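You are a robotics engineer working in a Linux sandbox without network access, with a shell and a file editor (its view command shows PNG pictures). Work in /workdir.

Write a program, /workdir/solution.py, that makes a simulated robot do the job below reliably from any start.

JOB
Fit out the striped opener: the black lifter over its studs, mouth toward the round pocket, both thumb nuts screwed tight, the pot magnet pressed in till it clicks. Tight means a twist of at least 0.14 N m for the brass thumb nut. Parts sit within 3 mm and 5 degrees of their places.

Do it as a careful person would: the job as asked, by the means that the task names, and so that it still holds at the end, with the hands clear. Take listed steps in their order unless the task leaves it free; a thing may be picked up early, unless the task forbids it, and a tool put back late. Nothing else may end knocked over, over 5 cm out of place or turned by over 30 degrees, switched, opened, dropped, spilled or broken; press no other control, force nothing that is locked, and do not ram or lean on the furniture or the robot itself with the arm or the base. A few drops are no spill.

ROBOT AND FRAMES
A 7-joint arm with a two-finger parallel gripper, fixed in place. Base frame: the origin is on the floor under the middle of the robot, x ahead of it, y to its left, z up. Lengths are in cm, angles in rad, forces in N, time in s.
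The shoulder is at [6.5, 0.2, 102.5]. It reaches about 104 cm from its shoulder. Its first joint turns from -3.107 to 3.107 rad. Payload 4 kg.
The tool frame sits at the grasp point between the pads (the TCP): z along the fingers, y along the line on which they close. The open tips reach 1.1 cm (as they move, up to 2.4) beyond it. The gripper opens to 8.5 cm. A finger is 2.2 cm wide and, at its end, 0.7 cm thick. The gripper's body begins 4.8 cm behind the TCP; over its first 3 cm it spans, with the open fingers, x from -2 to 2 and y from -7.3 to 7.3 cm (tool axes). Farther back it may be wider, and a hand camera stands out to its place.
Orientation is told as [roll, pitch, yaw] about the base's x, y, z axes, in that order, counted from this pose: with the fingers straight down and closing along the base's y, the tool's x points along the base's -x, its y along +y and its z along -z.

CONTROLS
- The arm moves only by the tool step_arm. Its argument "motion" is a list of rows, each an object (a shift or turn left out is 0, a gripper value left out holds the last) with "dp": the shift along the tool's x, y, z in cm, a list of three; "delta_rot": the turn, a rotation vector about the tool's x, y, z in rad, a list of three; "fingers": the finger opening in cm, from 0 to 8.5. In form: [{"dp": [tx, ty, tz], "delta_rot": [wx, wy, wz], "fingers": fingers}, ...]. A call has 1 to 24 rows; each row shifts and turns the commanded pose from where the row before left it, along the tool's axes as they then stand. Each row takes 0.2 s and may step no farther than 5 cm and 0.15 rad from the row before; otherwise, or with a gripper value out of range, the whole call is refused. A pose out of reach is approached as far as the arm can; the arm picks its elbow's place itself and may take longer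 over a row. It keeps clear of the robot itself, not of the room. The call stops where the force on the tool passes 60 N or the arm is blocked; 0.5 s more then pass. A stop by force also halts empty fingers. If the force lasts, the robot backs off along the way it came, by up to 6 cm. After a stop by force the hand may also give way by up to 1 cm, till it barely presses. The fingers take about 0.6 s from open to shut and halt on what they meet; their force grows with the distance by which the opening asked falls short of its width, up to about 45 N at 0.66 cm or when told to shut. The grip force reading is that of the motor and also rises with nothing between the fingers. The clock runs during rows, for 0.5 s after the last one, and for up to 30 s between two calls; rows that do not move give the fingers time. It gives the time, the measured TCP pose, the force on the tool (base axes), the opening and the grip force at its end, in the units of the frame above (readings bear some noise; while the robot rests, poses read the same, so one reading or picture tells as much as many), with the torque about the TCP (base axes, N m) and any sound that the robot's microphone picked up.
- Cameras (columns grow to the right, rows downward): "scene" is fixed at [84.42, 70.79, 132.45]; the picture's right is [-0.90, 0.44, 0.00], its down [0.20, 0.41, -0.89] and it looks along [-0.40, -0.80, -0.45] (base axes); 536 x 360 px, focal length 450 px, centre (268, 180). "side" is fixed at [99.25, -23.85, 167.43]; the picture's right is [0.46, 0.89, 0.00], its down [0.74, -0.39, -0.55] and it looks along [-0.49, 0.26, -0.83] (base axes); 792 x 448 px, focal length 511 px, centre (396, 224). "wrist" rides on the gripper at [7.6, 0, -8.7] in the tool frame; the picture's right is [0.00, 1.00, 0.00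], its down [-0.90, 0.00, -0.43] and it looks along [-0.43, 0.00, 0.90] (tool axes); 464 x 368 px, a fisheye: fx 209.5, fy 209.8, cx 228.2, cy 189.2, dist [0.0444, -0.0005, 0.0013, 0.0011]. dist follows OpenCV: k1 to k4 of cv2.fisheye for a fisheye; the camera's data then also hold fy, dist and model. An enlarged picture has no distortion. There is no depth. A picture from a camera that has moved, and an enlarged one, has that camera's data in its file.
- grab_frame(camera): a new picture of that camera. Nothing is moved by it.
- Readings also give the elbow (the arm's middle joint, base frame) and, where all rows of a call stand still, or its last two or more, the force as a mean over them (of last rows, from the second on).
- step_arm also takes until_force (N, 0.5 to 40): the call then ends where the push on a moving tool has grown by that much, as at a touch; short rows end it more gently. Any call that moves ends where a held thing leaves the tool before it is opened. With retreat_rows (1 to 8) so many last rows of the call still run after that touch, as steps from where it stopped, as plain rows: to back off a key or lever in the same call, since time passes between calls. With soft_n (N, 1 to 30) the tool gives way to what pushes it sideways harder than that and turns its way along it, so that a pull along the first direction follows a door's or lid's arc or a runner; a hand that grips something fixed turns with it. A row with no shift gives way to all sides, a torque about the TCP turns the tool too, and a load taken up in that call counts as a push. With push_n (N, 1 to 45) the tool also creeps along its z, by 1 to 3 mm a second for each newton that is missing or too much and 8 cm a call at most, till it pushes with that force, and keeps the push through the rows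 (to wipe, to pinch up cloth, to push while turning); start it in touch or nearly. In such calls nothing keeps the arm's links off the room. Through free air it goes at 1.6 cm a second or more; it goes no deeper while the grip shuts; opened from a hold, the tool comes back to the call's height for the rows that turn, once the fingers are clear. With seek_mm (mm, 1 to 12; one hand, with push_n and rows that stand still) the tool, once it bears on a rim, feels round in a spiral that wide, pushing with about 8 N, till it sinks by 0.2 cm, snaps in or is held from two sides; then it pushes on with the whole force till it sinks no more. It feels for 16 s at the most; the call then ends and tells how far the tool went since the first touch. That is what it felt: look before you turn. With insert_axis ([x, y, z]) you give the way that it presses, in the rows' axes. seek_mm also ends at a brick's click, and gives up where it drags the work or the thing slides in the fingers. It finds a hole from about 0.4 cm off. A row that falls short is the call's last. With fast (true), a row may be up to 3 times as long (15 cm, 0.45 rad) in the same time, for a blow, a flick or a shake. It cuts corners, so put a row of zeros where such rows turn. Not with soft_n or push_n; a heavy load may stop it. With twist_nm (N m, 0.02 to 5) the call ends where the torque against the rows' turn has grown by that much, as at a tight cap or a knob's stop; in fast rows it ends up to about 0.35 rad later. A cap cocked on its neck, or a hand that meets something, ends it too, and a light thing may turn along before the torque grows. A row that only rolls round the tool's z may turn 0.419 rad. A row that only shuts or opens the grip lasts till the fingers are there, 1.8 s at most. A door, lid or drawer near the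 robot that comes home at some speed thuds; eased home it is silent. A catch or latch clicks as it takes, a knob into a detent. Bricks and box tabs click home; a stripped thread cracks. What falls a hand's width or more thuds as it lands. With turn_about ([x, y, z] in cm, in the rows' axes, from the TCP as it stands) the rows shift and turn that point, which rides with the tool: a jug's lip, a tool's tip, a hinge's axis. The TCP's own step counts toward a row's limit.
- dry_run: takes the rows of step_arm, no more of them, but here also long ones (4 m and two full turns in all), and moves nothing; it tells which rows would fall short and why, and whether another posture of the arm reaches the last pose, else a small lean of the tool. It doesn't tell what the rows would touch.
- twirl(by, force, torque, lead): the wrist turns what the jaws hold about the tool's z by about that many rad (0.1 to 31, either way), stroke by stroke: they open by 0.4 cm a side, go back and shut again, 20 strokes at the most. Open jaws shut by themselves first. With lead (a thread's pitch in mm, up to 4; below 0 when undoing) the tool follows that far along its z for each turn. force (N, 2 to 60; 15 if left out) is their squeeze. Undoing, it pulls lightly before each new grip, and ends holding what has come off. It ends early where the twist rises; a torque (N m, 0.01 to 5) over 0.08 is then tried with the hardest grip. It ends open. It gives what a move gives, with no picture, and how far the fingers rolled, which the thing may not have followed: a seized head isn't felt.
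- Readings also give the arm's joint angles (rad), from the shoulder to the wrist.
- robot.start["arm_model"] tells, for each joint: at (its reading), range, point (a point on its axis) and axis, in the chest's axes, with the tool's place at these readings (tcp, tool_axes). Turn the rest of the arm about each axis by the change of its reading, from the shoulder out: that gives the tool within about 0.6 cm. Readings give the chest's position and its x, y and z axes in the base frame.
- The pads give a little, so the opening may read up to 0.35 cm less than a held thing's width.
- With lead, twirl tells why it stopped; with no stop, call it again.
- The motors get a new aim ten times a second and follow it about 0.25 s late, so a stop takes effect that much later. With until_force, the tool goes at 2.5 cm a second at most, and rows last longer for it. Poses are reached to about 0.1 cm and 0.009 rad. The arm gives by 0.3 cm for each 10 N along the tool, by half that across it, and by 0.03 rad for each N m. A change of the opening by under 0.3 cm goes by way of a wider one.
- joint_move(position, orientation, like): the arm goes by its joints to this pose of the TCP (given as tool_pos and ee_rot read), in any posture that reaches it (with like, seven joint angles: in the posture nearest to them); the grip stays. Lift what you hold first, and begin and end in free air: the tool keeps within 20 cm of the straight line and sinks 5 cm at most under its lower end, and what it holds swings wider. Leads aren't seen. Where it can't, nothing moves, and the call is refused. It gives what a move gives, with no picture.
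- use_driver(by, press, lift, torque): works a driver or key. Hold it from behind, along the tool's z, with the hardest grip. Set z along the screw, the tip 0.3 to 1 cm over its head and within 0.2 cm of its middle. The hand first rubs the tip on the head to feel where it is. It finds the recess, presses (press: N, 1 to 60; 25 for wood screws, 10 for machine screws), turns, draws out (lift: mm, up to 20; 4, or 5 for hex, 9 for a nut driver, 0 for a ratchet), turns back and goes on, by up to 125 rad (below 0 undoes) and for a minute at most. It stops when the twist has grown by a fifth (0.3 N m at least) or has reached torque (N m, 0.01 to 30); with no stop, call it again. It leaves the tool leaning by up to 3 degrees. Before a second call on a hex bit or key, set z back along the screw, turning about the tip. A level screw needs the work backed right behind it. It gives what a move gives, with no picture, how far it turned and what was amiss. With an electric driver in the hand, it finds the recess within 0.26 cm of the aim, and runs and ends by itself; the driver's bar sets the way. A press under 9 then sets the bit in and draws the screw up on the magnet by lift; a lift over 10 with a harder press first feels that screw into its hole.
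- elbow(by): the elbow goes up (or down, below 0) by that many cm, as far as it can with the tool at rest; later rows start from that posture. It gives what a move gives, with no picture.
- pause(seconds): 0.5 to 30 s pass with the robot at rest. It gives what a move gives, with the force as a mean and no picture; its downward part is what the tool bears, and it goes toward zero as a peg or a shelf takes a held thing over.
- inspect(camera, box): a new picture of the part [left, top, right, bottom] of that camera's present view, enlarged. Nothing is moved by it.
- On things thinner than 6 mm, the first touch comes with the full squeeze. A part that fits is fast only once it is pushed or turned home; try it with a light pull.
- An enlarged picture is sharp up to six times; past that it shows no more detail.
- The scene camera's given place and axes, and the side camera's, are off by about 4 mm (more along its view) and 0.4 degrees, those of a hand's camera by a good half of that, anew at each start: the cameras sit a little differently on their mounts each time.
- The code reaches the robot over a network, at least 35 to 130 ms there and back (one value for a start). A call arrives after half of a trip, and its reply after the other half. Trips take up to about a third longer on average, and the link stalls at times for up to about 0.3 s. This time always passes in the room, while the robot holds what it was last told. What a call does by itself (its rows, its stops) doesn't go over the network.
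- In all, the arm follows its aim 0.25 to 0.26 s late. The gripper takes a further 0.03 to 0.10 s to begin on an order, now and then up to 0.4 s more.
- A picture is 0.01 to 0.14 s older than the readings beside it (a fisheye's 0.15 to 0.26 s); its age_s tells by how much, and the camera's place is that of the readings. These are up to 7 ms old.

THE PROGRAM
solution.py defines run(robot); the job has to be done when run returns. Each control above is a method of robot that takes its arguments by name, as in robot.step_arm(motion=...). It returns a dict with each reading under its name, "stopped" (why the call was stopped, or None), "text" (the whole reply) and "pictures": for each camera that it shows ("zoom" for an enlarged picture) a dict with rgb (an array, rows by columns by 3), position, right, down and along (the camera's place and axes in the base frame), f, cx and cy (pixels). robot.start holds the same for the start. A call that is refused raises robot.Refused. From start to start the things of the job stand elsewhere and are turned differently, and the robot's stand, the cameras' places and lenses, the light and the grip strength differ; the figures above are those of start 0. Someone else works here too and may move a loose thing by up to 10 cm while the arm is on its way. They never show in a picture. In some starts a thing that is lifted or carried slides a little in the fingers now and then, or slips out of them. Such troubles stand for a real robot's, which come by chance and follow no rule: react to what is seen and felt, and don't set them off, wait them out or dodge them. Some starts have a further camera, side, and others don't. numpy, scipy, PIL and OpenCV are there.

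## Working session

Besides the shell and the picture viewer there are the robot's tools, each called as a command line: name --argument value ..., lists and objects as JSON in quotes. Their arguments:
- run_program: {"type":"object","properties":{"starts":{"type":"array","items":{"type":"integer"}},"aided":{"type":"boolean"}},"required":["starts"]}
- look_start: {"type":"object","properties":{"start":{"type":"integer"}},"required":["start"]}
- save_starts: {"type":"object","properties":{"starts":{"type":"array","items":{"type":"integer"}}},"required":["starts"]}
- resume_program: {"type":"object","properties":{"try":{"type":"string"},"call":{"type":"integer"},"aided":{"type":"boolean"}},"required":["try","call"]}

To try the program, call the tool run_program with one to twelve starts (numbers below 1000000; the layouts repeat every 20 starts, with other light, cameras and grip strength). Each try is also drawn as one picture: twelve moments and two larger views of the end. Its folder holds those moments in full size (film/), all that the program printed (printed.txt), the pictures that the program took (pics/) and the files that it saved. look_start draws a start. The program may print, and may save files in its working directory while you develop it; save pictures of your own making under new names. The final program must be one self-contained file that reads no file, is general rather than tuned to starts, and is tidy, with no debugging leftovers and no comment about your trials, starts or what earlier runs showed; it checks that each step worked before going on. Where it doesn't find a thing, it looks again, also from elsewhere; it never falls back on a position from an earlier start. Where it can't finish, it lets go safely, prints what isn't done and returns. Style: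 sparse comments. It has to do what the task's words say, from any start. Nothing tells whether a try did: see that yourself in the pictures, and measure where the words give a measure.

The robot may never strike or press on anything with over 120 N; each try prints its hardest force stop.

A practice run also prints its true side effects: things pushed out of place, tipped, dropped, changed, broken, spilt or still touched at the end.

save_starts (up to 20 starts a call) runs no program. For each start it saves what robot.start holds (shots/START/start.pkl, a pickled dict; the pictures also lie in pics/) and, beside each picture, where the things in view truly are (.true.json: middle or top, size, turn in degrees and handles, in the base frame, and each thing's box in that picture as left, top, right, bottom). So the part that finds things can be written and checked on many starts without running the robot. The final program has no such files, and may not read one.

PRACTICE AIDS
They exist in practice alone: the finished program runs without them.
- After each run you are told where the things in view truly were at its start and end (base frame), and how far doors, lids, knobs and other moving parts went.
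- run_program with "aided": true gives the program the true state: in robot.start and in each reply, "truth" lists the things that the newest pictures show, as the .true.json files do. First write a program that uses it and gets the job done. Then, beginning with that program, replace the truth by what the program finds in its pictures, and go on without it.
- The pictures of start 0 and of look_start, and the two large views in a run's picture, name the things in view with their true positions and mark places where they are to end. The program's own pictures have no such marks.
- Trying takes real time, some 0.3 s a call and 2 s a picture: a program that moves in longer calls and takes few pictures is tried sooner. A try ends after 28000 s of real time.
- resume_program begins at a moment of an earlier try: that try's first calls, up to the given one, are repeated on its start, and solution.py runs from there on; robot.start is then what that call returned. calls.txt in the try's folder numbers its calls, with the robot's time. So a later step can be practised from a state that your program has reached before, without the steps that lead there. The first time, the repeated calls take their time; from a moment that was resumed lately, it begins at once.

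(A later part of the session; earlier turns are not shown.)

run_program --starts '[2000,2001,2002,2003,2004,2005,2006,2007,2008,2009,2010,2011]' --aided false

```text
start 2000: the program ran to its end; ended at 864 s after 317 calls; force stops 0; side effects: none; picture: runs/031_start2000/film.png
truly, at the start (base frame, cm): black lifter middle [66.6, -23.4, 84.1], turned -117.0 degrees; brass thumb nut middle [62.5, 16.1, 83.8], turned 11.0 degrees; brass thumb nut middle [62.4, 27.3, 83.8], turned 14.0 degrees; pot magnet middle [72.7, 16.7, 83.6], turned 153.0 degrees
truly, at the end (base frame, cm): black lifter middle [64.5, -6.0, 87.2], turned -90.0 degrees; brass thumb nut middle [69.4, -5.0, 87.3], turned -106.0 degrees; brass thumb nut middle [59.6, -5.1, 87.3], turned -35.0 degrees; pot magnet middle [64.6, -12.1, 85.9], turned 71.0 degrees; striped opener middle [64.5, -1.6, 85.8], turned -90.0 degrees; battery pack middle [92.5, -8.9, 93.5], turned -90.0 degrees; battery latch middle [92.5, -12.7, 92.1], turned to 0.0 degrees (shut 0.0, open 60.0); hand brush middle [88.2, -23.1, 86.9], turned -90.0 degrees; orbital sander middle [92.5, -4.3, 90.3], turned -90.0 degrees; sander switch middle [91.8, 3.7, 94.3], slid to 0.0 (shut 0.0, open 1.4); sander pad middle [92.5, -0.5, 83.7], turned to -0.0 degrees (shut 0.0, open 360.0); straight bit middle [85.8, 14.3, 83.4], turned -6.0 degrees; router switch middle [97.0, 15.0, 88.7], turned to -0.0 degrees (shut 0.0, open 30.0); usb lead middle [107.9, -7.7, 95.9]; charger lead middle [108.4, -6.1, 97.2]
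truly, parts that move: sander switch slides from 0 (shut) to 14 (open) mm: 0 at the start, 0 to 0 on the way, 0 at the end; battery latch turns from 0 (shut) to 60 (open) degrees: 0 at the start, 0 to 0 on the way, 0 at the end; sander pad turns from 0 (shut) to 360 (open) degrees: -0 at the start, -0 to -0 on the way, -0 at the end; router switch turns from 0 (shut) to 30 (open) degrees: -0 at the start, -0 to -0 on the way, -0 at the end; bit height handwheel turns from 0 (shut) to 360 (open) degrees: -0 at the start, -0 to -0 on the way, -0 at the end; infeed featherboard knob turns from 0 (shut) to 180 (open) degrees: 0 at the start, 0 to 0 on the way, 0 at the end; infeed featherboard slides from 0 (shut) to 22 (open) mm: 0 at the start, 0 to 0 on the way, 0 at the end; infeed fence knob turns from 0 (shut) to 180 (open) degrees: 0 at the start, 0 to 0 on the way, 0 at the end
Could not yet press the magnet in: something is in the way of the hand.
Could not yet press the magnet in: the grip missed.
Could not yet press the magnet in: the grip missed.
The opener is fitted out.

start 2001: the program ran to its end; ended at 781 s after 303 calls; force stops 0; side effects: none; picture: runs/031_start2001/film.png
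truly, at the start (base frame, cm): black lifter middle [47.4, -23.1, 84.1], turned 174.0 degrees; brass thumb nut middle [48.9, 26.5, 83.8], turned 176.0 degrees; brass thumb nut middle [37.6, 12.9, 83.8], turned 139.0 degrees; pot magnet middle [53.8, 26.7, 83.6], turned -112.0 degrees; striped opener middle [49.5, 3.5, 85.9], turned -90.0 degrees
truly, at the end (base frame, cm): black lifter middle [49.4, -1.0, 87.2], turned -90.0 degrees; brass thumb nut middle [54.4, 0.0, 87.3], turned 109.0 degrees; brass thumb nut middle [44.6, 0.0, 87.3], turned 159.0 degrees; pot magnet middle [49.4, -7.0, 85.9], turned 156.0 degrees; striped opener middle [49.5, 3.5, 85.8], turned -90.0 degrees; battery pack middle [77.5, -3.9, 93.5], turned -90.0 degrees; battery latch middle [77.5, -7.7, 92.1], turned to 0.0 degrees (shut 0.0, open 60.0); hand brush middle [73.2, -18.0, 86.9], turned -90.0 degrees; orbital sander middle [77.5, 0.7, 90.3], turned -90.0 degrees; sander switch middle [76.8, 8.7, 94.3], slid to 0.0 (shut 0.0, open 1.4); sander pad middle [77.5, 4.5, 83.7], turned to -0.0 degrees (shut 0.0, open 360.0); home key middle [82.2, -17.9, 87.1], slid to -0.0 (shut 0.0, open 0.3); straight bit middle [70.8, 19.3, 83.4], turned -6.0 degrees; bit change key middle [82.2, -23.1, 87.1], slid to -0.0 (shut 0.0, open 0.3); jog forward key middle [86.0, -20.5, 87.1], slid to -0.0 (shut 0.0, open 0.3); jog down key middle [86.0, -23.9, 87.1], slid to -0.0 (shut 0.0, open 0.3)
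truly, parts that move: sander switch slides from 0 (shut) to 14 (open) mm: 0 at the start, 0 to 0 on the way, 0 at the end; battery latch turns from 0 (shut) to 60 (open) degrees: 0 at the start, 0 to 0 on the way, 0 at the end; sander pad turns from 0 (shut) to 360 (open) degrees: -0 at the start, -0 to -0 on the way, -0 at the end; router switch turns from 0 (shut) to 30 (open) degrees: -0 at the start, -0 to -0 on the way, -0 at the end; home key slides from 0 (shut) to 3 (open) mm: -0 at the start, -0 to -0 on the way, -0 at the end; bit change key slides from 0 (shut) to 3 (open) mm: -0 at the start, -0 to -0 on the way, -0 at the end; jog forward key slides from 0 (shut) to 3 (open) mm: -0 at the start, -0 to -0 on the way, -0 at the end; bit height handwheel turns from 0 (shut) to 360 (open) degrees: -0 at the start, -0 to -0 on the way, -0 at the end
Could not yet screw the second thumb nut tight: it slipped out.
Could not yet press the magnet in: it slipped out.
The opener is fitted out.

start 2002: the program ran to its end; ended at 829 s after 317 calls; force stops 0; side effects: none; picture: runs/031_start2002/film.png
truly, at the start (base frame, cm): black lifter middle [45.9, -15.1, 84.1], turned -28.0 degrees; brass thumb nut middle [36.2, 33.1, 83.8], turned -95.0 degrees; brass thumb nut middle [40.6, 32.3, 83.8], turned 152.0 degrees; pot magnet middle [48.7, 33.7, 83.6], turned -159.0 degrees; striped opener middle [44.5, 13.5, 85.9], turned -90.0 degrees; battery pack middle [72.5, 6.1, 93.5], turned -90.0 degrees; battery latch middle [72.5, 2.3, 92.1], turned to 0.0 degrees (shut 0.0, open 60.0); hand brush middle [68.2, -8.0, 86.9], turned -90.0 degrees
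truly, at the end (base frame, cm): black lifter middle [44.5, 9.0, 87.2], turned -90.0 degrees; brass thumb nut middle [49.4, 10.0, 87.3], turned -180.0 degrees; brass thumb nut middle [39.6, 10.0, 87.3], turned 61.0 degrees; pot magnet middle [44.5, 3.0, 85.9], turned 174.0 degrees; striped opener middle [44.5, 13.5, 85.8], turned -90.0 degrees; battery pack middle [72.5, 6.1, 93.5], turned -90.0 degrees; battery latch middle [72.5, 2.3, 92.1], turned to 0.0 degrees (shut 0.0, open 60.0); hand brush middle [68.2, -8.0, 86.9], turned -90.0 degrees; orbital sander middle [72.5, 10.7, 90.3], turned -90.0 degrees; sander switch middle [71.8, 18.7, 94.3], slid to 0.0 (shut 0.0, open 1.4); sander pad middle [72.5, 14.5, 83.7], turned to -0.0 degrees (shut 0.0, open 360.0); straight bit middle [65.8, 29.3, 83.4], turned -6.0 degrees; bit change key middle [77.2, -13.1, 87.1], slid to -0.0 (shut 0.0, open 0.3); router switch middle [77.0, 30.0, 88.7], turned to -0.0 degrees (shut 0.0, open 30.0); usb lead middle [87.9, 7.3, 95.9]; charger lead middle [88.4, 8.9, 97.2]
truly, parts that move: battery latch turns from 0 (shut) to 60 (open) degrees: 0 at the start, 0 to 0 on the way, 0 at the end; sander switch slides from 0 (shut) to 14 (open) mm: 0 at the start, 0 to 0 on the way, 0 at the end; sander pad turns from 0 (shut) to 360 (open) degrees: -0 at the start, -0 to -0 on the way, -0 at the end; home key slides from 0 (shut) to 3 (open) mm: -0 at the start, -0 to -0 on the way, -0 at the end; router switch turns from 0 (shut) to 30 (open) degrees: -0 at the start, -0 to -0 on the way, -0 at the end; bit change key slides from 0 (shut) to 3 (open) mm: -0 at the start, -0 to -0 on the way, -0 at the end; jog forward key slides from 0 (shut) to 3 (open) mm: -0 at the start, -0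 to -0 on the way, -0 at the end; bit height handwheel turns from 0 (shut) to 360 (open) degrees: -0 at the start, -0 to -0 on the way, -0 at the end
The opener is fitted out.

start 2003: the program ran to its end; ended at 933 s after 400 calls; force stops 0; side effects: none; picture: runs/031_start2003/film.png
truly, at the start (base frame, cm): black lifter middle [55.7, -22.5, 84.1], turned -152.0 degrees; brass thumb nut middle [44.3, 2.2, 83.8], turned -71.0 degrees; brass thumb nut middle [65.3, 30.6, 83.8], turned 60.0 degrees; pot magnet middle [52.6, 21.9, 83.6], turned -147.0 degrees; striped opener middle [54.5, 3.5, 85.9], turned -90.0 degrees; hand brush middle [78.2, -18.0, 86.9], turned -90.0 degrees
truly, at the end (base frame, cm): black lifter middle [54.4, -1.0, 87.2], turned -90.0 degrees; brass thumb nut middle [59.4, 0.0, 87.3], turned 65.0 degrees; brass thumb nut middle [49.6, 0.0, 87.3], turned 15.0 degrees; pot magnet middle [54.5, -7.0, 85.9], turned 116.0 degrees; striped opener middle [54.5, 3.5, 85.8], turned -90.0 degrees; battery pack middle [82.5, -3.9, 93.5], turned -90.0 degrees; hand brush middle [78.2, -18.0, 86.9], turned -90.0 degrees; orbital sander middle [82.5, 0.7, 90.3], turned -90.0 degrees; sander switch middle [81.8, 8.7, 94.3], slid to 0.0 (shut 0.0, open 1.4); sander pad middle [82.5, 4.5, 83.7], turned to -0.0 degrees (shut 0.0, open 360.0); home key middle [87.2, -17.9, 87.1], slid to -0.0 (shut 0.0, open 0.3); straight bit middle [75.8, 19.3, 83.4], turned -6.0 degrees; bit change key middle [87.2, -23.1, 87.1], slid to -0.0 (shut 0.0, open 0.3); jog forward key middle [91.0, -20.5, 87.1], slid to -0.0 (shut 0.0, open 0.3); jog down key middle [91.0, -23.9, 87.1], slid to -0.0 (shut 0.0, open 0.3); jog left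 key middle [94.2, -17.1, 87.1], slid to -0.0 (shut 0.0, open 0.3)
truly, parts that move: sander switch slides from 0 (shut) to 14 (open) mm: 0 at the start, 0 to 0 on the way, 0 at the end; battery latch turns from 0 (shut) to 60 (open) degrees: 0 at the start, 0 to 0 on the way, 0 at the end; sander pad turns from 0 (shut) to 360 (open) degrees: -0 at the start, -0 to -0 on the way, -0 at the end; router switch turns from 0 (shut) to 30 (open) degrees: -0 at the start, -0 to -0 on the way, -0 at the end; home key slides from 0 (shut) to 3 (open) mm: -0 at the start, -0 to -0 on the way, -0 at the end; bit change key slides from 0 (shut) to 3 (open) mm: -0 at the start, -0 to -0 on the way, -0 at the end; jog forward key slides from 0 (shut) to 3 (open) mm: -0 at the start, -0 to -0 on the way, -0 at the end; bit height handwheel turns from 0 (shut) to 360 (open) degrees: -0 at the start, -0 to -0 on the way, -0 at the end
Could not yet put the lifter over the studs: it slipped out.
Could not yet put the lifter over the studs: it slipped out.
Could not yet screw the first thumb nut tight: it slipped out.
Could not yet screw the first thumb nut tight: something is in the way of the hand.
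Could not yet screw the second thumb nut tight: it slipped out.
The opener is fitted out.

start 2004: the program ran to its end; ended at 738 s after 284 calls; force stops 0; side effects: none; picture: runs/031_start2004/film.png
truly, at the start (base frame, cm): black lifter middle [49.8, -14.0, 84.1], turned -46.0 degrees; brass thumb nut middle [46.0, 35.0, 83.8], turned 172.0 degrees; brass thumb nut middle [38.5, 22.5, 83.8], turned 126.0 degrees; pot magnet middle [40.4, 29.4, 83.6], turned 62.0 degrees; striped opener middle [49.5, 8.5, 85.9], turned -90.0 degrees
truly, at the end (base frame, cm): black lifter middle [49.4, 4.0, 87.2], turned -90.0 degrees; brass thumb nut middle [54.4, 5.0, 87.3], turned 114.0 degrees; brass thumb nut middle [44.6, 5.0, 87.3], turned 112.0 degrees; pot magnet middle [49.5, -2.0, 85.9], turned 10.0 degrees; striped opener middle [49.5, 8.5, 85.8], turned -90.0 degrees; battery pack middle [77.5, 1.1, 93.5], turned -90.0 degrees; battery latch middle [77.5, -2.7, 92.1], turned to 0.0 degrees (shut 0.0, open 60.0); hand brush middle [73.2, -13.0, 86.9], turned -90.0 degrees; orbital sander middle [77.5, 5.7, 90.3], turned -90.0 degrees; sander switch middle [76.8, 13.7, 94.3], slid to 0.0 (shut 0.0, open 1.4); sander pad middle [77.5, 9.5, 83.7], turned to -0.0 degrees (shut 0.0, open 360.0); home key middle [82.2, -12.9, 87.1], slid to -0.0 (shut 0.0, open 0.3); straight bit middle [70.8, 24.3, 83.4], turned -6.0 degrees; router switch middle [82.0, 25.0, 88.7], turned to -0.0 degrees (shut 0.0, open 30.0); usb lead middle [92.9, 2.3, 95.9]; charger lead middle [93.4, 3.9, 97.2]
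truly, parts that move: sander switch slides from 0 (shut) to 14 (open) mm: 0 at the start, 0 to 0 on the way, 0 at the end; battery latch turns from 0 (shut) to 60 (open) degrees: 0 at the start, 0 to 0 on the way, 0 at the end; sander pad turns from 0 (shut) to 360 (open) degrees: -0 at the start, -0 to -0 on the way, -0 at the end; router switch turns from 0 (shut) to 30 (open) degrees: -0 at the start, -0 to -0 on the way, -0 at the end; home key slides from 0 (shut) to 3 (open) mm: -0 at the start, -0 to -0 on the way, -0 at the end; bit height handwheel turns from 0 (shut) to 360 (open) degrees: -0 at the start, -0 to -0 on the way, -0 at the end; infeed featherboard knob turns from 0 (shut) to 180 (open) degrees: 0 at the start, 0 to 0 on the way, 0 at the end
The opener is fitted out.

start 2005: the program ran to its end; ended at 768 s after 312 calls; force stops 0; side effects: none; picture: runs/031_start2005/film.png
truly, at the start (base frame, cm): black lifter middle [49.7, -17.6, 84.1], turned 87.0 degrees; brass thumb nut middle [55.4, 34.8, 83.8], turned -74.0 degrees; brass thumb nut middle [39.4, 8.2, 83.8], turned -153.0 degrees; pot magnet middle [47.2, 22.1, 83.6], turned -96.0 degrees; striped opener middle [49.5, 3.5, 85.9], turned -90.0 degrees; hand brush middle [73.2, -18.0, 86.9], turned -90.0 degrees; battery latch middle [77.5, -7.7, 92.1], turned to 0.0 degrees (shut 0.0, open 60.0)
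truly, at the end (base frame, cm): black lifter middle [49.4, -1.0, 87.2], turned -90.0 degrees; brass thumb nut middle [54.4, -0.1, 87.3], turned -130.0 degrees; brass thumb nut middle [44.6, 0.0, 87.3], turned -174.0 degrees; pot magnet middle [49.4, -7.0, 85.9], turned 162.0 degrees; striped opener middle [49.5, 3.5, 85.8], turned -90.0 degrees; battery pack middle [77.5, -3.9, 93.5], turned -90.0 degrees; hand brush middle [73.2, -18.0, 86.9], turned -90.0 degrees; orbital sander middle [77.5, 0.7, 90.3], turned -90.0 degrees; sander switch middle [76.8, 8.7, 94.3], slid to 0.0 (shut 0.0, open 1.4); sander pad middle [77.5, 4.5, 83.7], turned to -0.0 degrees (shut 0.0, open 360.0); home key middle [82.2, -17.9, 87.1], slid to -0.0 (shut 0.0, open 0.3); straight bit middle [70.8, 19.3, 83.4], turned -6.0 degrees; bit change key middle [82.2, -23.1, 87.1], slid to -0.0 (shut 0.0, open 0.3); jog forward key middle [86.0, -20.5, 87.1], slid to -0.0 (shut 0.0, open 0.3); jog down key middle [86.0, -23.9, 87.1], slid to -0.0 (shut 0.0, open 0.3); jog left key middle [89.2, -17.1, 87.1], slid to -0.0 (shut 0.0, open 0.3)
truly, parts that move: battery latch turns from 0 (shut) to 60 (open) degrees: 0 at the start, 0 to 0 on the way, 0 at the end; sander switch slides from 0 (shut) to 14 (open) mm: 0 at the start, 0 to 0 on the way, 0 at the end; sander pad turns from 0 (shut) to 360 (open) degrees: -0 at the start, -0 to -0 on the way, -0 at the end; router switch turns from 0 (shut) to 30 (open) degrees: -0 at the start, -0 to -0 on the way, -0 at the end; home key slides from 0 (shut) to 3 (open) mm: -0 at the start, -0 to -0 on the way, -0 at the end; bit change key slides from 0 (shut) to 3 (open) mm: -0 at the start, -0 to -0 on the way, -0 at the end; jog forward key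 slides from 0 (shut) to 3 (open) mm: -0 at the start, -0 to -0 on the way, -0 at the end; bit height handwheel turns from 0 (shut) to 360 (open) degrees: -0 at the start, -0 to -0 on the way, -0 at the end
Could not yet press the magnet in: it slipped out.
The opener is fitted out.

start 2006: the program ran to its end; ended at 812 s after 320 calls; force stops 0; side effects: none; picture: runs/031_start2006/film.png
truly, at the start (base frame, cm): black lifter middle [58.6, -12.5, 84.1], turned 75.0 degrees; brass thumb nut middle [61.2, 42.8, 83.8], turned -134.0 degrees; brass thumb nut middle [49.2, 8.5, 83.8], turned -111.0 degrees; pot magnet middle [58.0, 32.4, 83.6], turned 86.0 degrees; striped opener middle [59.5, 8.5, 85.9], turned -90.0 degrees
truly, at the end (base frame, cm): black lifter middle [59.4, 4.0, 87.2], turned -90.0 degrees; brass thumb nut middle [54.6, 5.0, 87.3], turned 177.0 degrees; brass thumb nut middle [64.4, 5.0, 87.3], turned -133.0 degrees; pot magnet middle [59.4, -2.0, 85.9], turned 54.0 degrees; striped opener middle [59.5, 8.5, 85.8], turned -90.0 degrees; battery pack middle [87.5, 1.1, 93.5], turned -90.0 degrees; battery latch middle [87.5, -2.7, 92.1], turned to 0.0 degrees (shut 0.0, open 60.0); hand brush middle [83.2, -13.0, 86.9], turned -90.0 degrees; orbital sander middle [87.5, 5.7, 90.3], turned -90.0 degrees; sander switch middle [86.8, 13.7, 94.3], slid to 0.0 (shut 0.0, open 1.4); sander pad middle [87.5, 9.5, 83.7], turned to -0.0 degrees (shut 0.0, open 360.0); straight bit middle [80.8, 24.3, 83.4], turned -6.0 degrees; router switch middle [92.0, 25.0, 88.7], turned to -0.0 degrees (shut 0.0, open 30.0); usb lead middle [102.9, 2.3, 95.9]; charger lead middle [103.4, 3.9, 97.2]
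truly, parts that move: sander switch slides from 0 (shut) to 14 (open) mm: 0 at the start, 0 to 0 on the way, 0 at the end; battery latch turns from 0 (shut) to 60 (open) degrees: 0 at the start, 0 to 0 on the way, 0 at the end; sander pad turns from 0 (shut) to 360 (open) degrees: -0 at the start, -0 to -0 on the way, -0 at the end; router switch turns from 0 (shut) to 30 (open) degrees: -0 at the start, -0 to -0 on the way, -0 at the end; home key slides from 0 (shut) to 3 (open) mm: -0 at the start, -0 to -0 on the way, -0 at the end; bit change key slides from 0 (shut) to 3 (open) mm: -0 at the start, -0 to -0 on the way, -0 at the end; jog down key slides from 0 (shut) to 3 (open) mm: -0 at the start, -0 to -0 on the way, -0 at the end; bit height handwheel turns from 0 (shut) to 360 (open) degrees: -0 at the start, -0 to -0 on the way, -0 at the end
The opener is fitted out.

start 2007: the program ran to its end; ended at 760 s after 298 calls; force stops 0; side effects: none; picture: runs/031_start2007/film.png
truly, at the start (base frame, cm): black lifter middle [58.5, -11.1, 84.1], turned 110.0 degrees; brass thumb nut middle [44.3, 13.5, 83.8], turned -43.0 degrees; brass thumb nut middle [45.5, 31.3, 83.8], turned -91.0 degrees; pot magnet middle [57.0, 38.6, 83.6], turned 21.0 degrees; striped opener middle [54.5, 13.5, 85.9], turned -90.0 degrees; sander switch middle [81.8, 18.7, 94.3], slid to 0.0 (shut 0.0, open 1.4); battery pack middle [82.5, 6.1, 93.5], turned -90.0 degrees; battery latch middle [82.5, 2.3, 92.1], turned to 0.0 degrees (shut 0.0, open 60.0); orbital sander middle [82.5, 10.7, 90.3], turned -90.0 degrees
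truly, at the end (base frame, cm): black lifter middle [54.4, 9.0, 87.2], turned -90.0 degrees; brass thumb nut middle [59.4, 9.9, 87.3], turned -61.0 degrees; brass thumb nut middle [49.6, 10.0, 87.3], turned 145.0 degrees; pot magnet middle [54.4, 3.0, 85.9], turned -7.0 degrees; striped opener middle [54.5, 13.5, 85.8], turned -90.0 degrees; battery pack middle [82.5, 6.1, 93.5], turned -90.0 degrees; battery latch middle [82.5, 2.3, 92.1], turned to 0.0 degrees (shut 0.0, open 60.0); hand brush middle [78.2, -8.0, 86.9], turned -90.0 degrees; orbital sander middle [82.5, 10.7, 90.3], turned -90.0 degrees; sander switch middle [81.8, 18.7, 94.3], slid to 0.0 (shut 0.0, open 1.4); sander pad middle [82.5, 14.5, 83.7], turned to -0.0 degrees (shut 0.0, open 360.0); home key middle [87.2, -7.9, 87.1], slid to -0.0 (shut 0.0, open 0.3); straight bit middle [75.8, 29.3, 83.4], turned -6.0 degrees; bit change key middle [87.2, -13.1, 87.1], slid to -0.0 (shut 0.0, open 0.3); jog forward key middle [91.0, -10.5, 87.1], slid to -0.0 (shut 0.0, open 0.3); jog left key middle [94.2, -7.1, 87.1], slid to -0.0 (shut 0.0, open 0.3)
truly, parts that move: sander switch slides from 0 (shut) to 14 (open) mm: 0 at the start, 0 to 0 on the way, 0 at the end; battery latch turns from 0 (shut) to 60 (open) degrees: 0 at the start, 0 to 0 on the way, 0 at the end; sander pad turns from 0 (shut) to 360 (open) degrees: -0 at the start, -0 to -0 on the way, -0 at the end; router switch turns from 0 (shut) to 30 (open) degrees: -0 at the start, -0 to -0 on the way, -0 at the end; home key slides from 0 (shut) to 3 (open) mm: -0 at the start, -0 to -0 on the way, -0 at the end; bit change key slides from 0 (shut) to 3 (open) mm: -0 at the start, -0 to -0 on the way, -0 at the end; jog forward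 key slides from 0 (shut) to 3 (open) mm: -0 at the start, -0 to -0 on the way, -0 at the end; bit height handwheel turns from 0 (shut) to 360 (open) degrees: -0 at the start, -0 to -0 on the way, -0 at the end
Could not yet put the lifter over the studs: it has moved.
The opener is fitted out.

start 2008: the program ran to its end; ended at 703 s after 251 calls; force stops 0; side effects: none; picture: runs/031_start2008/film.png
truly, at the start (base frame, cm): black lifter middle [51.5, -19.7, 84.1], turned 165.0 degrees; brass thumb nut middle [46.1, 34.7, 83.8], turned -125.0 degrees; brass thumb nut middle [45.2, 25.1, 83.8], turned 137.0 degrees; pot magnet middle [51.4, 29.8, 83.6], turned 70.0 degrees; striped opener middle [49.5, 3.5, 85.9], turned -90.0 degrees; hand brush middle [73.2, -18.0, 86.9], turned -90.0 degrees; battery latch middle [77.5, -7.7, 92.1], turned to 0.0 degrees (shut 0.0, open 60.0); battery pack middle [77.5, -3.9, 93.5], turned -90.0 degrees
truly, at the end (base frame, cm): black lifter middle [49.4, -1.0, 87.2], turned -90.0 degrees; brass thumb nut middle [54.4, 0.0, 87.3], turned 171.0 degrees; brass thumb nut middle [44.6, 0.0, 87.3], turned 85.0 degrees; pot magnet middle [49.5, -7.0, 85.9], turned 30.0 degrees; striped opener middle [49.5, 3.5, 85.8], turned -90.0 degrees; battery pack middle [77.5, -3.9, 93.5], turned -90.0 degrees; hand brush middle [73.2, -18.0, 86.9], turned -90.0 degrees; orbital sander middle [77.5, 0.7, 90.3], turned -90.0 degrees; sander switch middle [76.8, 8.7, 94.3], slid to 0.0 (shut 0.0, open 1.4); sander pad middle [77.5, 4.5, 83.7], turned to -0.0 degrees (shut 0.0, open 360.0); home key middle [82.2, -17.9, 87.1], slid to -0.0 (shut 0.0, open 0.3); straight bit middle [70.8, 19.3, 83.4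], turned -6.0 degrees; bit change key middle [82.2, -23.1, 87.1], slid to -0.0 (shut 0.0, open 0.3); router switch middle [82.0, 20.0, 88.7], turned to -0.0 degrees (shut 0.0, open 30.0)
truly, parts that move: battery latch turns from 0 (shut) to 60 (open) degrees: 0 at the start, 0 to 0 on the way, 0 at the end; sander switch slides from 0 (shut) to 14 (open) mm: 0 at the start, 0 to 0 on the way, 0 at the end; sander pad turns from 0 (shut) to 360 (open) degrees: -0 at the start, -0 to -0 on the way, -0 at the end; router switch turns from 0 (shut) to 30 (open) degrees: -0 at the start, -0 to -0 on the way, -0 at the end; home key slides from 0 (shut) to 3 (open) mm: -0 at the start, -0 to -0 on the way, -0 at the end; bit change key slides from 0 (shut) to 3 (open) mm: -0 at the start, -0 to -0 on the way, -0 at the end; jog forward key slides from 0 (shut) to 3 (open) mm: -0 at the start, -0 to -0 on the way, -0 at the end; bit height handwheel turns from 0 (shut) to 360 (open) degrees: -0 at the start, -0 to -0 on the way, -0 at the end
The opener is fitted out.

start 2009: the program ran to its end; ended at 782 s after 278 calls; force stops 0; side effects: none; picture: runs/031_start2009/film.png
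truly, at the start (base frame, cm): black lifter middle [63.9, -16.9, 84.1], turned -84.0 degrees; brass thumb nut middle [47.7, 38.4, 83.8], turned -161.0 degrees; brass thumb nut middle [52.4, -9.7, 83.8], turned -17.0 degrees; pot magnet middle [43.6, 18.1, 83.6], turned -79.0 degrees; striped opener middle [54.5, 8.5, 85.9], turned -90.0 degrees
truly, at the end (base frame, cm): black lifter middle [54.4, 4.0, 87.2], turned -90.0 degrees; brass thumb nut middle [49.6, 5.0, 87.3], turned 140.0 degrees; brass thumb nut middle [59.4, 5.0, 87.3], turned 43.0 degrees; pot magnet middle [54.4, -2.0, 85.9], turned -81.0 degrees; striped opener middle [54.5, 8.5, 85.8], turned -90.0 degrees; battery pack middle [82.5, 1.1, 93.5], turned -90.0 degrees; battery latch middle [82.5, -2.7, 92.1], turned to 0.0 degrees (shut 0.0, open 60.0); hand brush middle [78.2, -13.0, 86.9], turned -90.0 degrees; orbital sander middle [82.5, 5.7, 90.3], turned -90.0 degrees; sander switch middle [81.8, 13.7, 94.3], slid to 0.0 (shut 0.0, open 1.4); sander pad middle [82.5, 9.5, 83.7], turned to -0.0 degrees (shut 0.0, open 360.0); home key middle [87.2, -12.9, 87.1], slid to -0.0 (shut 0.0, open 0.3); straight bit middle [75.8, 24.3, 83.4], turned -6.0 degrees; bit change key middle [87.2, -18.1, 87.1], slid to -0.0 (shut 0.0, open 0.3); jog forward key middle [91.0, -15.5, 87.1], slid to -0.0 (shut 0.0, open 0.3); jog down key middle [91.0, -18.9, 87.1], slid to -0.0 (shut 0.0, open 0.3)
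truly, parts that move: sander switch slides from 0 (shut) to 14 (open) mm: 0 at the start, 0 to 0 on the way, 0 at the end; battery latch turns from 0 (shut) to 60 (open) degrees: 0 at the start, 0 to 0 on the way, 0 at the end; sander pad turns from 0 (shut) to 360 (open) degrees: -0 at the start, -0 to -0 on the way, -0 at the end; router switch turns from 0 (shut) to 30 (open) degrees: -0 at the start, -0 to -0 on the way, -0 at the end; home key slides from 0 (shut) to 3 (open) mm: -0 at the start, -0 to -0 on the way, -0 at the end; bit change key slides from 0 (shut) to 3 (open) mm: -0 at the start, -0 to -0 on the way, -0 at the end; jog forward key slides from 0 (shut) to 3 (open) mm: -0 at the start, -0 to -0 on the way, -0 at the end; bit height handwheel turns from 0 (shut) to 360 (open) degrees: -0 at the start, -0 to -0 on the way, -0 at the end
The opener is fitted out.

start 2010: the program ran to its end; ended at 1051 s after 440 calls; force stops 0; side effects: none; picture: runs/031_start2010/film.png
truly, at the start (base frame, cm): black lifter middle [57.2, -14.5, 84.1], turned 118.0 degrees; brass thumb nut middle [37.8, 9.9, 83.8], turned -152.0 degrees; brass thumb nut middle [57.2, 37.1, 83.8], turned 99.0 degrees; pot magnet middle [48.3, 26.4, 83.6], turned 120.0 degrees; striped opener middle [49.5, 8.5, 85.9], turned -90.0 degrees; hand brush middle [73.2, -13.0, 86.9], turned -90.0 degrees
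truly, at the end (base frame, cm): black lifter middle [49.4, 4.0, 87.2], turned -90.0 degrees; brass thumb nut middle [44.6, 5.0, 87.3], turned -179.0 degrees; brass thumb nut middle [54.4, 4.9, 87.3], turned 110.0 degrees; pot magnet middle [49.4, -2.0, 85.9], turned 29.0 degrees; striped opener middle [49.5, 8.5, 85.8], turned -90.0 degrees; battery pack middle [77.5, 1.1, 93.5], turned -90.0 degrees; battery latch middle [77.5, -2.7, 92.1], turned to 0.0 degrees (shut 0.0, open 60.0); hand brush middle [73.2, -13.0, 86.9], turned -90.0 degrees; orbital sander middle [77.5, 5.7, 90.3], turned -90.0 degrees; sander switch middle [76.8, 13.7, 94.3], slid to 0.0 (shut 0.0, open 1.4); sander pad middle [77.5, 9.5, 83.7], turned to -0.0 degrees (shut 0.0, open 360.0); straight bit middle [70.8, 24.3, 83.4], turned -6.0 degrees; bit change key middle [82.2, -18.1, 87.1], slid to -0.0 (shut 0.0, open 0.3); router switch middle [82.0, 25.0, 88.7], turned to -0.0 degrees (shut 0.0, open 30.0); usb lead middle [92.9, 2.3, 95.9]; charger lead middle [93.4, 3.9, 97.2]
truly, parts that move: sander switch slides from 0 (shut) to 14 (open) mm: 0 at the start, 0 to 0 on the way, 0 at the end; battery latch turns from 0 (shut) to 60 (open) degrees: 0 at the start, 0 to 0 on the way, 0 at the end; sander pad turns from 0 (shut) to 360 (open) degrees: -0 at the start, -0 to -0 on the way, -0 at the end; router switch turns from 0 (shut) to 30 (open) degrees: -0 at the start, -0 to -0 on the way, -0 at the end; home key slides from 0 (shut) to 3 (open) mm: -0 at the start, -0 to -0 on the way, -0 at the end; bit change key slides from 0 (shut) to 3 (open) mm: -0 at the start, -0 to -0 on the way, -0 at the end; jog down key slides from 0 (shut) to 3 (open) mm: -0 at the start, -0 to -0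 on the way, -0 at the end; bit height handwheel turns from 0 (shut) to 360 (open) degrees: -0 at the start, -0 to -0 on the way, -0 at the end
Could not yet put the lifter over the studs: it slipped out.
Could not yet put the lifter over the studs: it slipped out.
Could not yet screw the first thumb nut tight: it slipped out.
Could not yet screw the first thumb nut tight: it slipped out.
Could not yet screw the first thumb nut tight: it slipped out.
The opener is fitted out.

start 2011: the program ran to its end; ended at 771 s after 301 calls; force stops 0; side effects: none; picture: runs/031_start2011/film.png
truly, at the start (base frame, cm): black lifter middle [57.1, -14.7, 84.1], turned -54.0 degrees; brass thumb nut middle [56.9, 39.1, 83.8], turned 176.0 degrees; brass thumb nut middle [65.3, 30.6, 83.8], turned -151.0 degrees; pot magnet middle [47.7, 13.3, 83.6], turned -36.0 degrees; striped opener middle [59.5, 8.5, 85.9], turned -90.0 degrees
truly, at the end (base frame, cm): black lifter middle [59.4, 4.0, 87.2], turned -90.0 degrees; brass thumb nut middle [64.4, 4.9, 87.3], turned 128.0 degrees; brass thumb nut middle [54.6, 4.9, 87.3], turned 161.0 degrees; pot magnet middle [59.5, -2.1, 85.9], turned -58.0 degrees; striped opener middle [59.5, 8.4, 85.8], turned -90.0 degrees; battery pack middle [87.5, 1.1, 93.5], turned -90.0 degrees; hand brush middle [83.2, -13.0, 86.9], turned -90.0 degrees; orbital sander middle [87.5, 5.7, 90.3], turned -90.0 degrees; sander switch middle [86.8, 13.7, 94.3], slid to 0.0 (shut 0.0, open 1.4); sander pad middle [87.5, 9.5, 83.7], turned to -0.0 degrees (shut 0.0, open 360.0); home key middle [92.2, -12.9, 87.1], slid to -0.0 (shut 0.0, open 0.3); straight bit middle [80.8, 24.3, 83.4], turned -6.0 degrees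; bit change key middle [92.2, -18.1, 87.1], slid to -0.0 (shut 0.0, open 0.3); jog forward key middle [96.0, -15.5, 87.1], slid to -0.0 (shut 0.0, open 0.3); jog down key middle [96.0, -18.9, 87.1], slid to -0.0 (shut 0.0, open 0.3); jog left key middle [99.2, -12.1, 87.1], slid to -0.0 (shut 0.0, open 0.3)
truly, parts that move: sander switch slides from 0 (shut) to 14 (open) mm: 0 at the start, 0 to 0 on the way, 0 at the end; sander pad turns from 0 (shut) to 360 (open) degrees: -0 at the start, -0 to -0 on the way, -0 at the end; router switch turns from 0 (shut) to 30 (open) degrees: -0 at the start, -0 to -0 on the way, -0 at the end; home key slides from 0 (shut) to 3 (open) mm: -0 at the start, -0 to -0 on the way, -0 at the end; bit change key slides from 0 (shut) to 3 (open) mm: -0 at the start, -0 to -0 on the way, -0 at the end; jog forward key slides from 0 (shut) to 3 (open) mm: -0 at the start, -0 to -0 on the way, -0 at the end; jog down key slides from 0 (shut) to 3 (open) mm: -0 at the start, -0 to -0 on the way, -0 at the end; bit height handwheel turns from 0 (shut) to 360 (open) degrees: -0 at the start, -0 to -0 on the way, -0 at the end
The opener is fitted out.
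```

```bash
cd /workdir && ls runs/031_start2010 | head; wc -l runs/031_start2010/calls.txt; grep -n -i "twist\|snap\|click" runs/031_start2010/calls.txt | cut -c1-260 | head -30; tail -5 runs/031_start2010/calls.txt | cut -c1-260
```

```text
calls.txt
film
film.png
pics
printed.txt
solution.py
440 runs/031_start2010/calls.txt
436 1045.6 s step_arm
437 1045.7 s inspect
438 1047.2 s step_arm
439 1049.2 s step_arm
440 1051.0 s joint_move
```

View /workdir/runs/031_start2010/film.png

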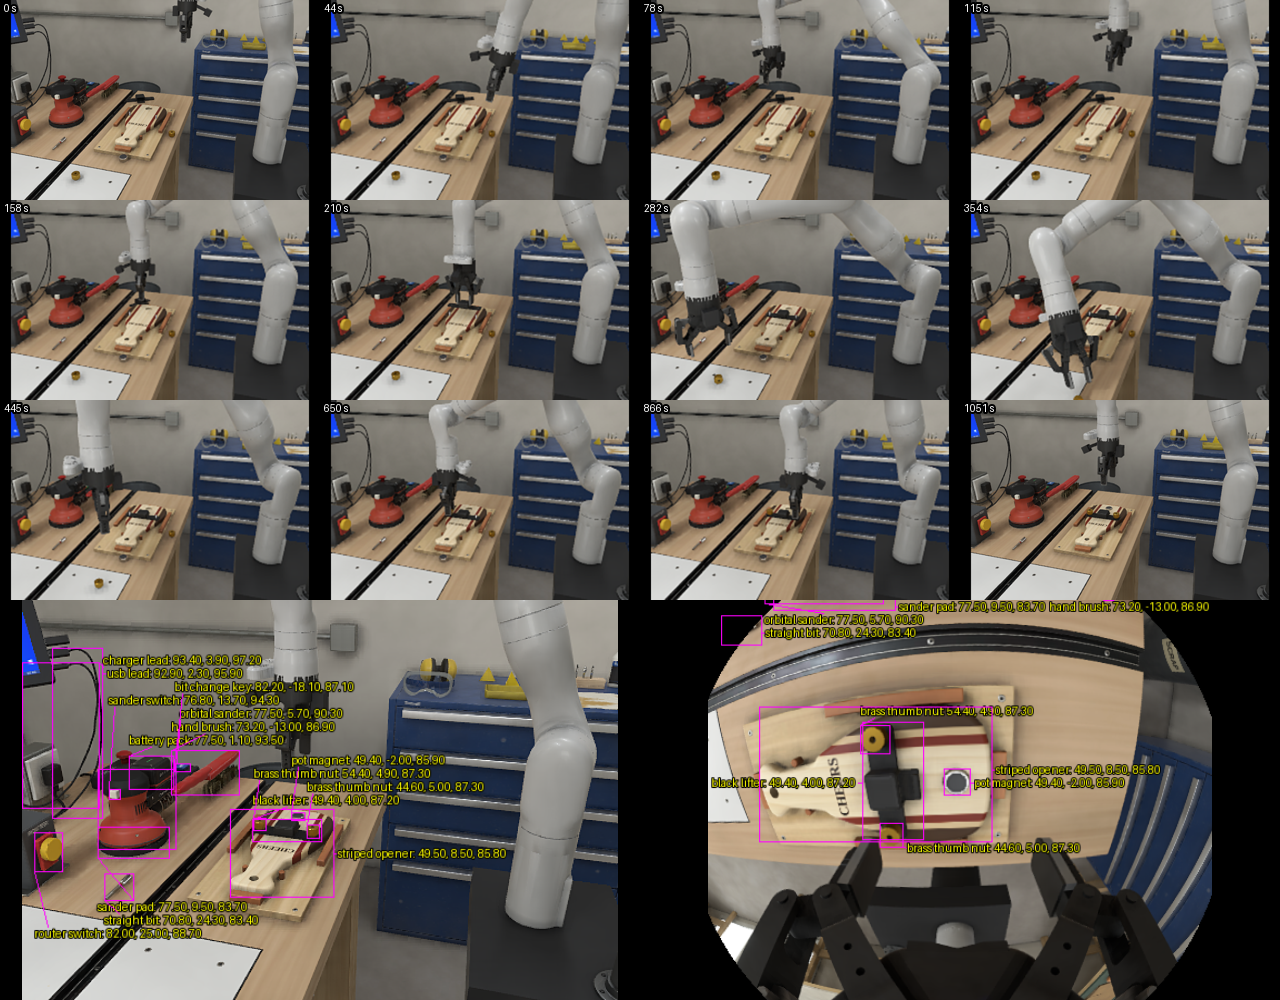

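```bash
cd /workdir && cmp runs/031_start2010/solution.py solution.py && echo same; tail -22 runs/031_start2004/calls.txt; ls runs | grep ^030 | head -2; grep -n -i "torque grew\|snap\|click" runs/030_start1043/log.txt | cut -c1-330 | head -20; cat dev.py | head -60
```

```text
same
263 708.5 s step_arm
264 708.6 s inspect
265 708.7 s inspect
266 711.9 s step_arm
267 711.9 s inspect
268 713.2 s step_arm
269 714.0 s step_arm
270 716.0 s step_arm
271 717.4 s step_arm
272 718.6 s step_arm
273 719.4 s step_arm
274 720.4 s step_arm
275 721.4 s step_arm
276 724.9 s step_arm
277 726.3 s step_arm
278 728.9 s step_arm
279 729.0 s inspect
280 732.8 s step_arm
281 732.8 s inspect
282 734.4 s step_arm
283 736.4 s step_arm
284 738.1 s joint_move
030_start1041
030_start1043
230: 419.5     . [59.46, -0.03, 89.37] [0.0, 0.003, -3.03] F [1.1, -1.1, 0.5] T [0.02, -0.07, -0.12] w 2.120 j [-0.04, 1.42, 1.06, 0.09] stopped in row 9: the torque grew by the amount asked; the commanded pose is now the measured one
244: 438.7     . [59.41, -0.05, 89.38] [0.004, 0.005, -3.128] F [1.0, -0.6, -0.1] T [-0.01, -0.02, 0.0] w 2.180 j [-0.01, 1.42, 1.06, 0.01] stopped in row 15: the torque grew by the amount asked; the commanded pose is now the measured one
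453: 807.5     . [49.59, -0.01, 89.42] [0.002, -0.002, 2.983] F [-0.7, -1.0, 0.6] T [-0.02, -0.07, -0.11] w 2.120 j [0.18, 1.78, 0.9, -0.06] stopped in row 15: the torque grew by the amount asked; the commanded pose is now the measured one
465: 823.5     . [49.56, -0.01, 89.44] [0.005, 0.0, -2.796] F [1.4, -0.9, 0.3] T [-0.02, -0.05, -0.11] w 2.120 j [0.04, 1.78, 0.89, 0.36] stopped in row 7: the torque grew by the amount asked; the commanded pose is now the measured one
565: 907.9   . [54.44, -6.95, 88.9] [0.0, 0.004, 3.011] F [-0.9, -0.1, 1.1] T [-0.01, 0.0, -0.03] w 0.000 j [0.06, 1.6, 0.96, 0.05] heard: snap | stopped in row 16: the force on the tool changed by as much as was asked; the commanded pose now lies on the row's line, as far along as the tool got

# ---------------- development harness ----------------
import pickle, time, traceback
np.set_printoptions(precision=3,suppress=True,linewidth=220)
NUT.name,MAGNET.name,LIFTER.name='thumb nut','pot magnet','lifter'
_L=open('log.txt','w'); _PICS=[]; _S={'t':0,'depth':0,'job':None,'truth':None}
def _f(v):
    if isinstance(v,Pose): return '<%s y%.1f t%.1f>'%(np.round(v.p,2).tolist(),np.degrees(v.yaw),np.degrees(v.tilt))
    if isinstance(v,Part): return v.name
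    if isinstance(v,(float,np.floating)): return '%.3f'%v
    if isinstance(v,np.ndarray): return np.round(v,2).tolist().__repr__() if v.size<10 else 'm%.2f/%d'%(v.mean(),v.size)
    if isinstance(v,(list,tuple)): return '['+', '.join(_f(x) for x in v[:4])+(' ..%d'%len(v) if len(v)>4 else '')+']'
    if isinstance(v,View): return 'V%d'%getattr(v,'n',-1)
    if isinstance(v,(Job,Arm,Bench)): return ''
    return getattr(v,'__name__',None) or repr(v)
def log(*a):
    _L.write('%6.1f %s%s\n'%(_S['t'],'  '*_S['depth'],' '.join(x if isinstance(x,str) else _f(x) for x in a))); _L.flush()
def _wrap(owner,name,quiet=False,after=None):
    f=getattr(owner,name) if not isinstance(owner,dict) else owner[name]
    def g(*a,**k):
        if not quiet: log('>',name,*a)
        _S['depth']+=1; q=_S.get('quiet'); _S['quiet']=q or name in('best_fit','look_at_held')
        try: r=f(*a,**k)
        finally: _S['depth']-=1; _S['quiet']=q
        if not(name=='fit' and q) and (r is not None or not quiet): log('<',name,*( [a[0],a[1]] if name=='fit' else []),r,*(after(*a) if after else []))
        return r
    if isinstance(owner,dict): owner[name]=g
    else: setattr(owner,name,g)
for _n in ('find_opener','measure','locate','pick','set_down','turn_over','drag_clear','insert','inspect_seated','run_down','tighten','fit_lifter','fit_nut','fit_magnet'): _wrap(Job,_n)
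_wrap(Job,'overlook',True); _wrap(Job,'look_at_held',True,lambda j:[j.in_hand.p,'pitch',float(np.degrees(np.arctan2(j.in_hand.R[0,2],-j.in_hand.R[2,2])))])
_wrap(globals(),'fit',True); _wrap(globals(),'best_fit',True)
_take=Arm.take
def _tk(self,r,resync=False):
    _take(self,r,resync); _S['t']=r['t']
    extra=[l for l in r['text'].split('\n') if l.split(':')[0] not in ('t','tool_pos','ee_rot','ft_force','torque','width','finger_force','joint angles','elbow','chest position','chest axes',"joints allow a turn about the tool's z of",'mean force')]
    log('.',r['tool_pos'].__repr__(),r['ee_rot'].__repr__(),'F',repr(r['ft_force']),'T',repr(r['torque']),'w',r['width'],'j',np.array(r['joint angles'])[[2,3,5,6]],' | '.join(extra)[:260])
    return r
Arm.take=_tk
_look=Arm.look
def _lk(self,*a):
    v=_look(self,*a); v.n=len(_PICS); d=dict(v.data); d['jpg']=cv2.imencode('.jpg',np.asarray(d.pop('rgb'))[:,:,::-1],[1,96])[1]
    j=_S['job']; d.update(tool_pos=v.tool.p,tool_rot=v.tool.R,width=v.opening,mount=self.mount.copy(),gamma=self.gamma,t=_S['t'],opener=None if j.opener is None else (j.opener.p,j.opener.R),truth=_S['truth']); _PICS.append(d)
    log('pic',v,*([(t['name'][-6:]+repr(t['centre'])+' y%d t%d'%(t['yaw'],t['tilt'])) for t in _S['truth'] if t['name'] in('black lifter','brass thumb nut','pot magnet')] if _S['truth'] else []))
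    return v
Arm.look=_lk
_init=Job.__init__
def _in(self,robot): _S['job']=self; _init(self,robot)
Job.__init__=_in
class _R:
    def __init__(s,r): s._r=r
    def __getattr__(s,n):
        f=getattr(s._r,n)
        if n not in('inspect','grab_frame'): return f
        def g(**k):
            r=f(**k); _S['truth']=r.get('truth'); return r
        return g
_run=run
def run(robot):
    try: _run(_R(robot))
    except Exception: log(traceback.format_exc()); print(traceback.format_exc()[-600:])
```

```bash
cd /workdir && for d in runs/030_*; do echo "$d twist-stops $(grep -c 'torque grew by' $d/log.txt) snaps $(grep -c 'heard: snap' $d/log.txt) cracks $(grep -ci 'crack' $d/log.txt)"; done
python3 - <<'E'
import glob
for d in sorted(glob.glob('runs/031_*')):
    c=[l.split()[-1] for l in open(d+'/calls.txt')]
    s=''.join({'step_arm':'s','inspect':'I','joint_move':'J','pause':'p','twirl':'T'}.get(x,'?') for x in c)
    print(d,'tightening strokes',s.count('ppppspppp'),'tail',s[-34:])
E
cat runs/031_*/printed.txt | sort | uniq -c | sort -rn; grep -l "slipped out" runs/031_*/printed.txt; cmp solution.py main_030.py && echo final-is-tested
```

```text
runs/030_start1041 twist-stops 4 snaps 1 cracks 0
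runs/030_start1043 twist-stops 4 snaps 1 cracks 0
runs/030_start1045 twist-stops 4 snaps 1 cracks 0
runs/030_start1046 twist-stops 4 snaps 1 cracks 0
runs/030_start1047 twist-stops 4 snaps 1 cracks 0
runs/030_start1049 twist-stops 4 snaps 1 cracks 0
runs/030_start1050 twist-stops 4 snaps 1 cracks 0
runs/030_start1051 twist-stops 4 snaps 1 cracks 0
runs/030_start1052 twist-stops 4 snaps 1 cracks 0
runs/030_start1054 twist-stops 4 snaps 1 cracks 0
runs/030_start1057 twist-stops 4 snaps 1 cracks 0
runs/030_start1059 twist-stops 4 snaps 1 cracks 0
runs/031_start2000 tightening strokes 4 tail IssIsssssssJsIIsIsIsIsssssssIsIssJ
runs/031_start2001 tightening strokes 4 tail ssssIssIIsIsssssssssssssssssIsIssJ
runs/031_start2002 tightening strokes 4 tail sssssIssIIsIssssssssssssssssIsIssJ
runs/031_start2003 tightening strokes 6 tail IssssIssIIsIssssssssssssssssIsIssJ
runs/031_start2004 tightening strokes 4 tail IsIsIsssssIssIIsIsssssssssssIsIssJ
runs/031_start2005 tightening strokes 4 tail ssssIssIIsIsssssssssssssssssIsIssJ
runs/031_start2006 tightening strokes 8 tail IsIsssssIssIIsIsssssssssssssIsIssJ
runs/031_start2007 tightening strokes 4 tail ssssIssIIsIsssssssssssssssssIsIssJ
runs/031_start2008 tightening strokes 4 tail IIsIsIssssIssIIsIsssssssssssIsIssJ
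runs/031_start2009 tightening strokes 4 tail sIIsIsIssssIssIIsIssssssssssIsIssJ
runs/031_start2010 tightening strokes 4 tail IssssIssIIsIssssssssssssssssIsIssJ
runs/031_start2011 tightening strokes 6 tail sssIssIIsIssssssssssssssssssIsIssJ
     12 The opener is fitted out.
      4 Could not yet screw the first thumb nut tight: it slipped out.
      4 Could not yet put the lifter over the studs: it slipped out.
      2 Could not yet screw the second thumb nut tight: it slipped out.
      2 Could not yet press the magnet in: the grip missed.
      2 Could not yet press the magnet in: it slipped out.
      1 Could not yet screw the first thumb nut tight: something is in the way of the hand.
      1 Could not yet put the lifter over the studs: it has moved.
      1 Could not yet press the magnet in: something is in the way of the hand.
runs/031_start2001/printed.txt
runs/031_start2003/printed.txt
runs/031_start2005/printed.txt
runs/031_start2010/printed.txt
final-is-tested
```

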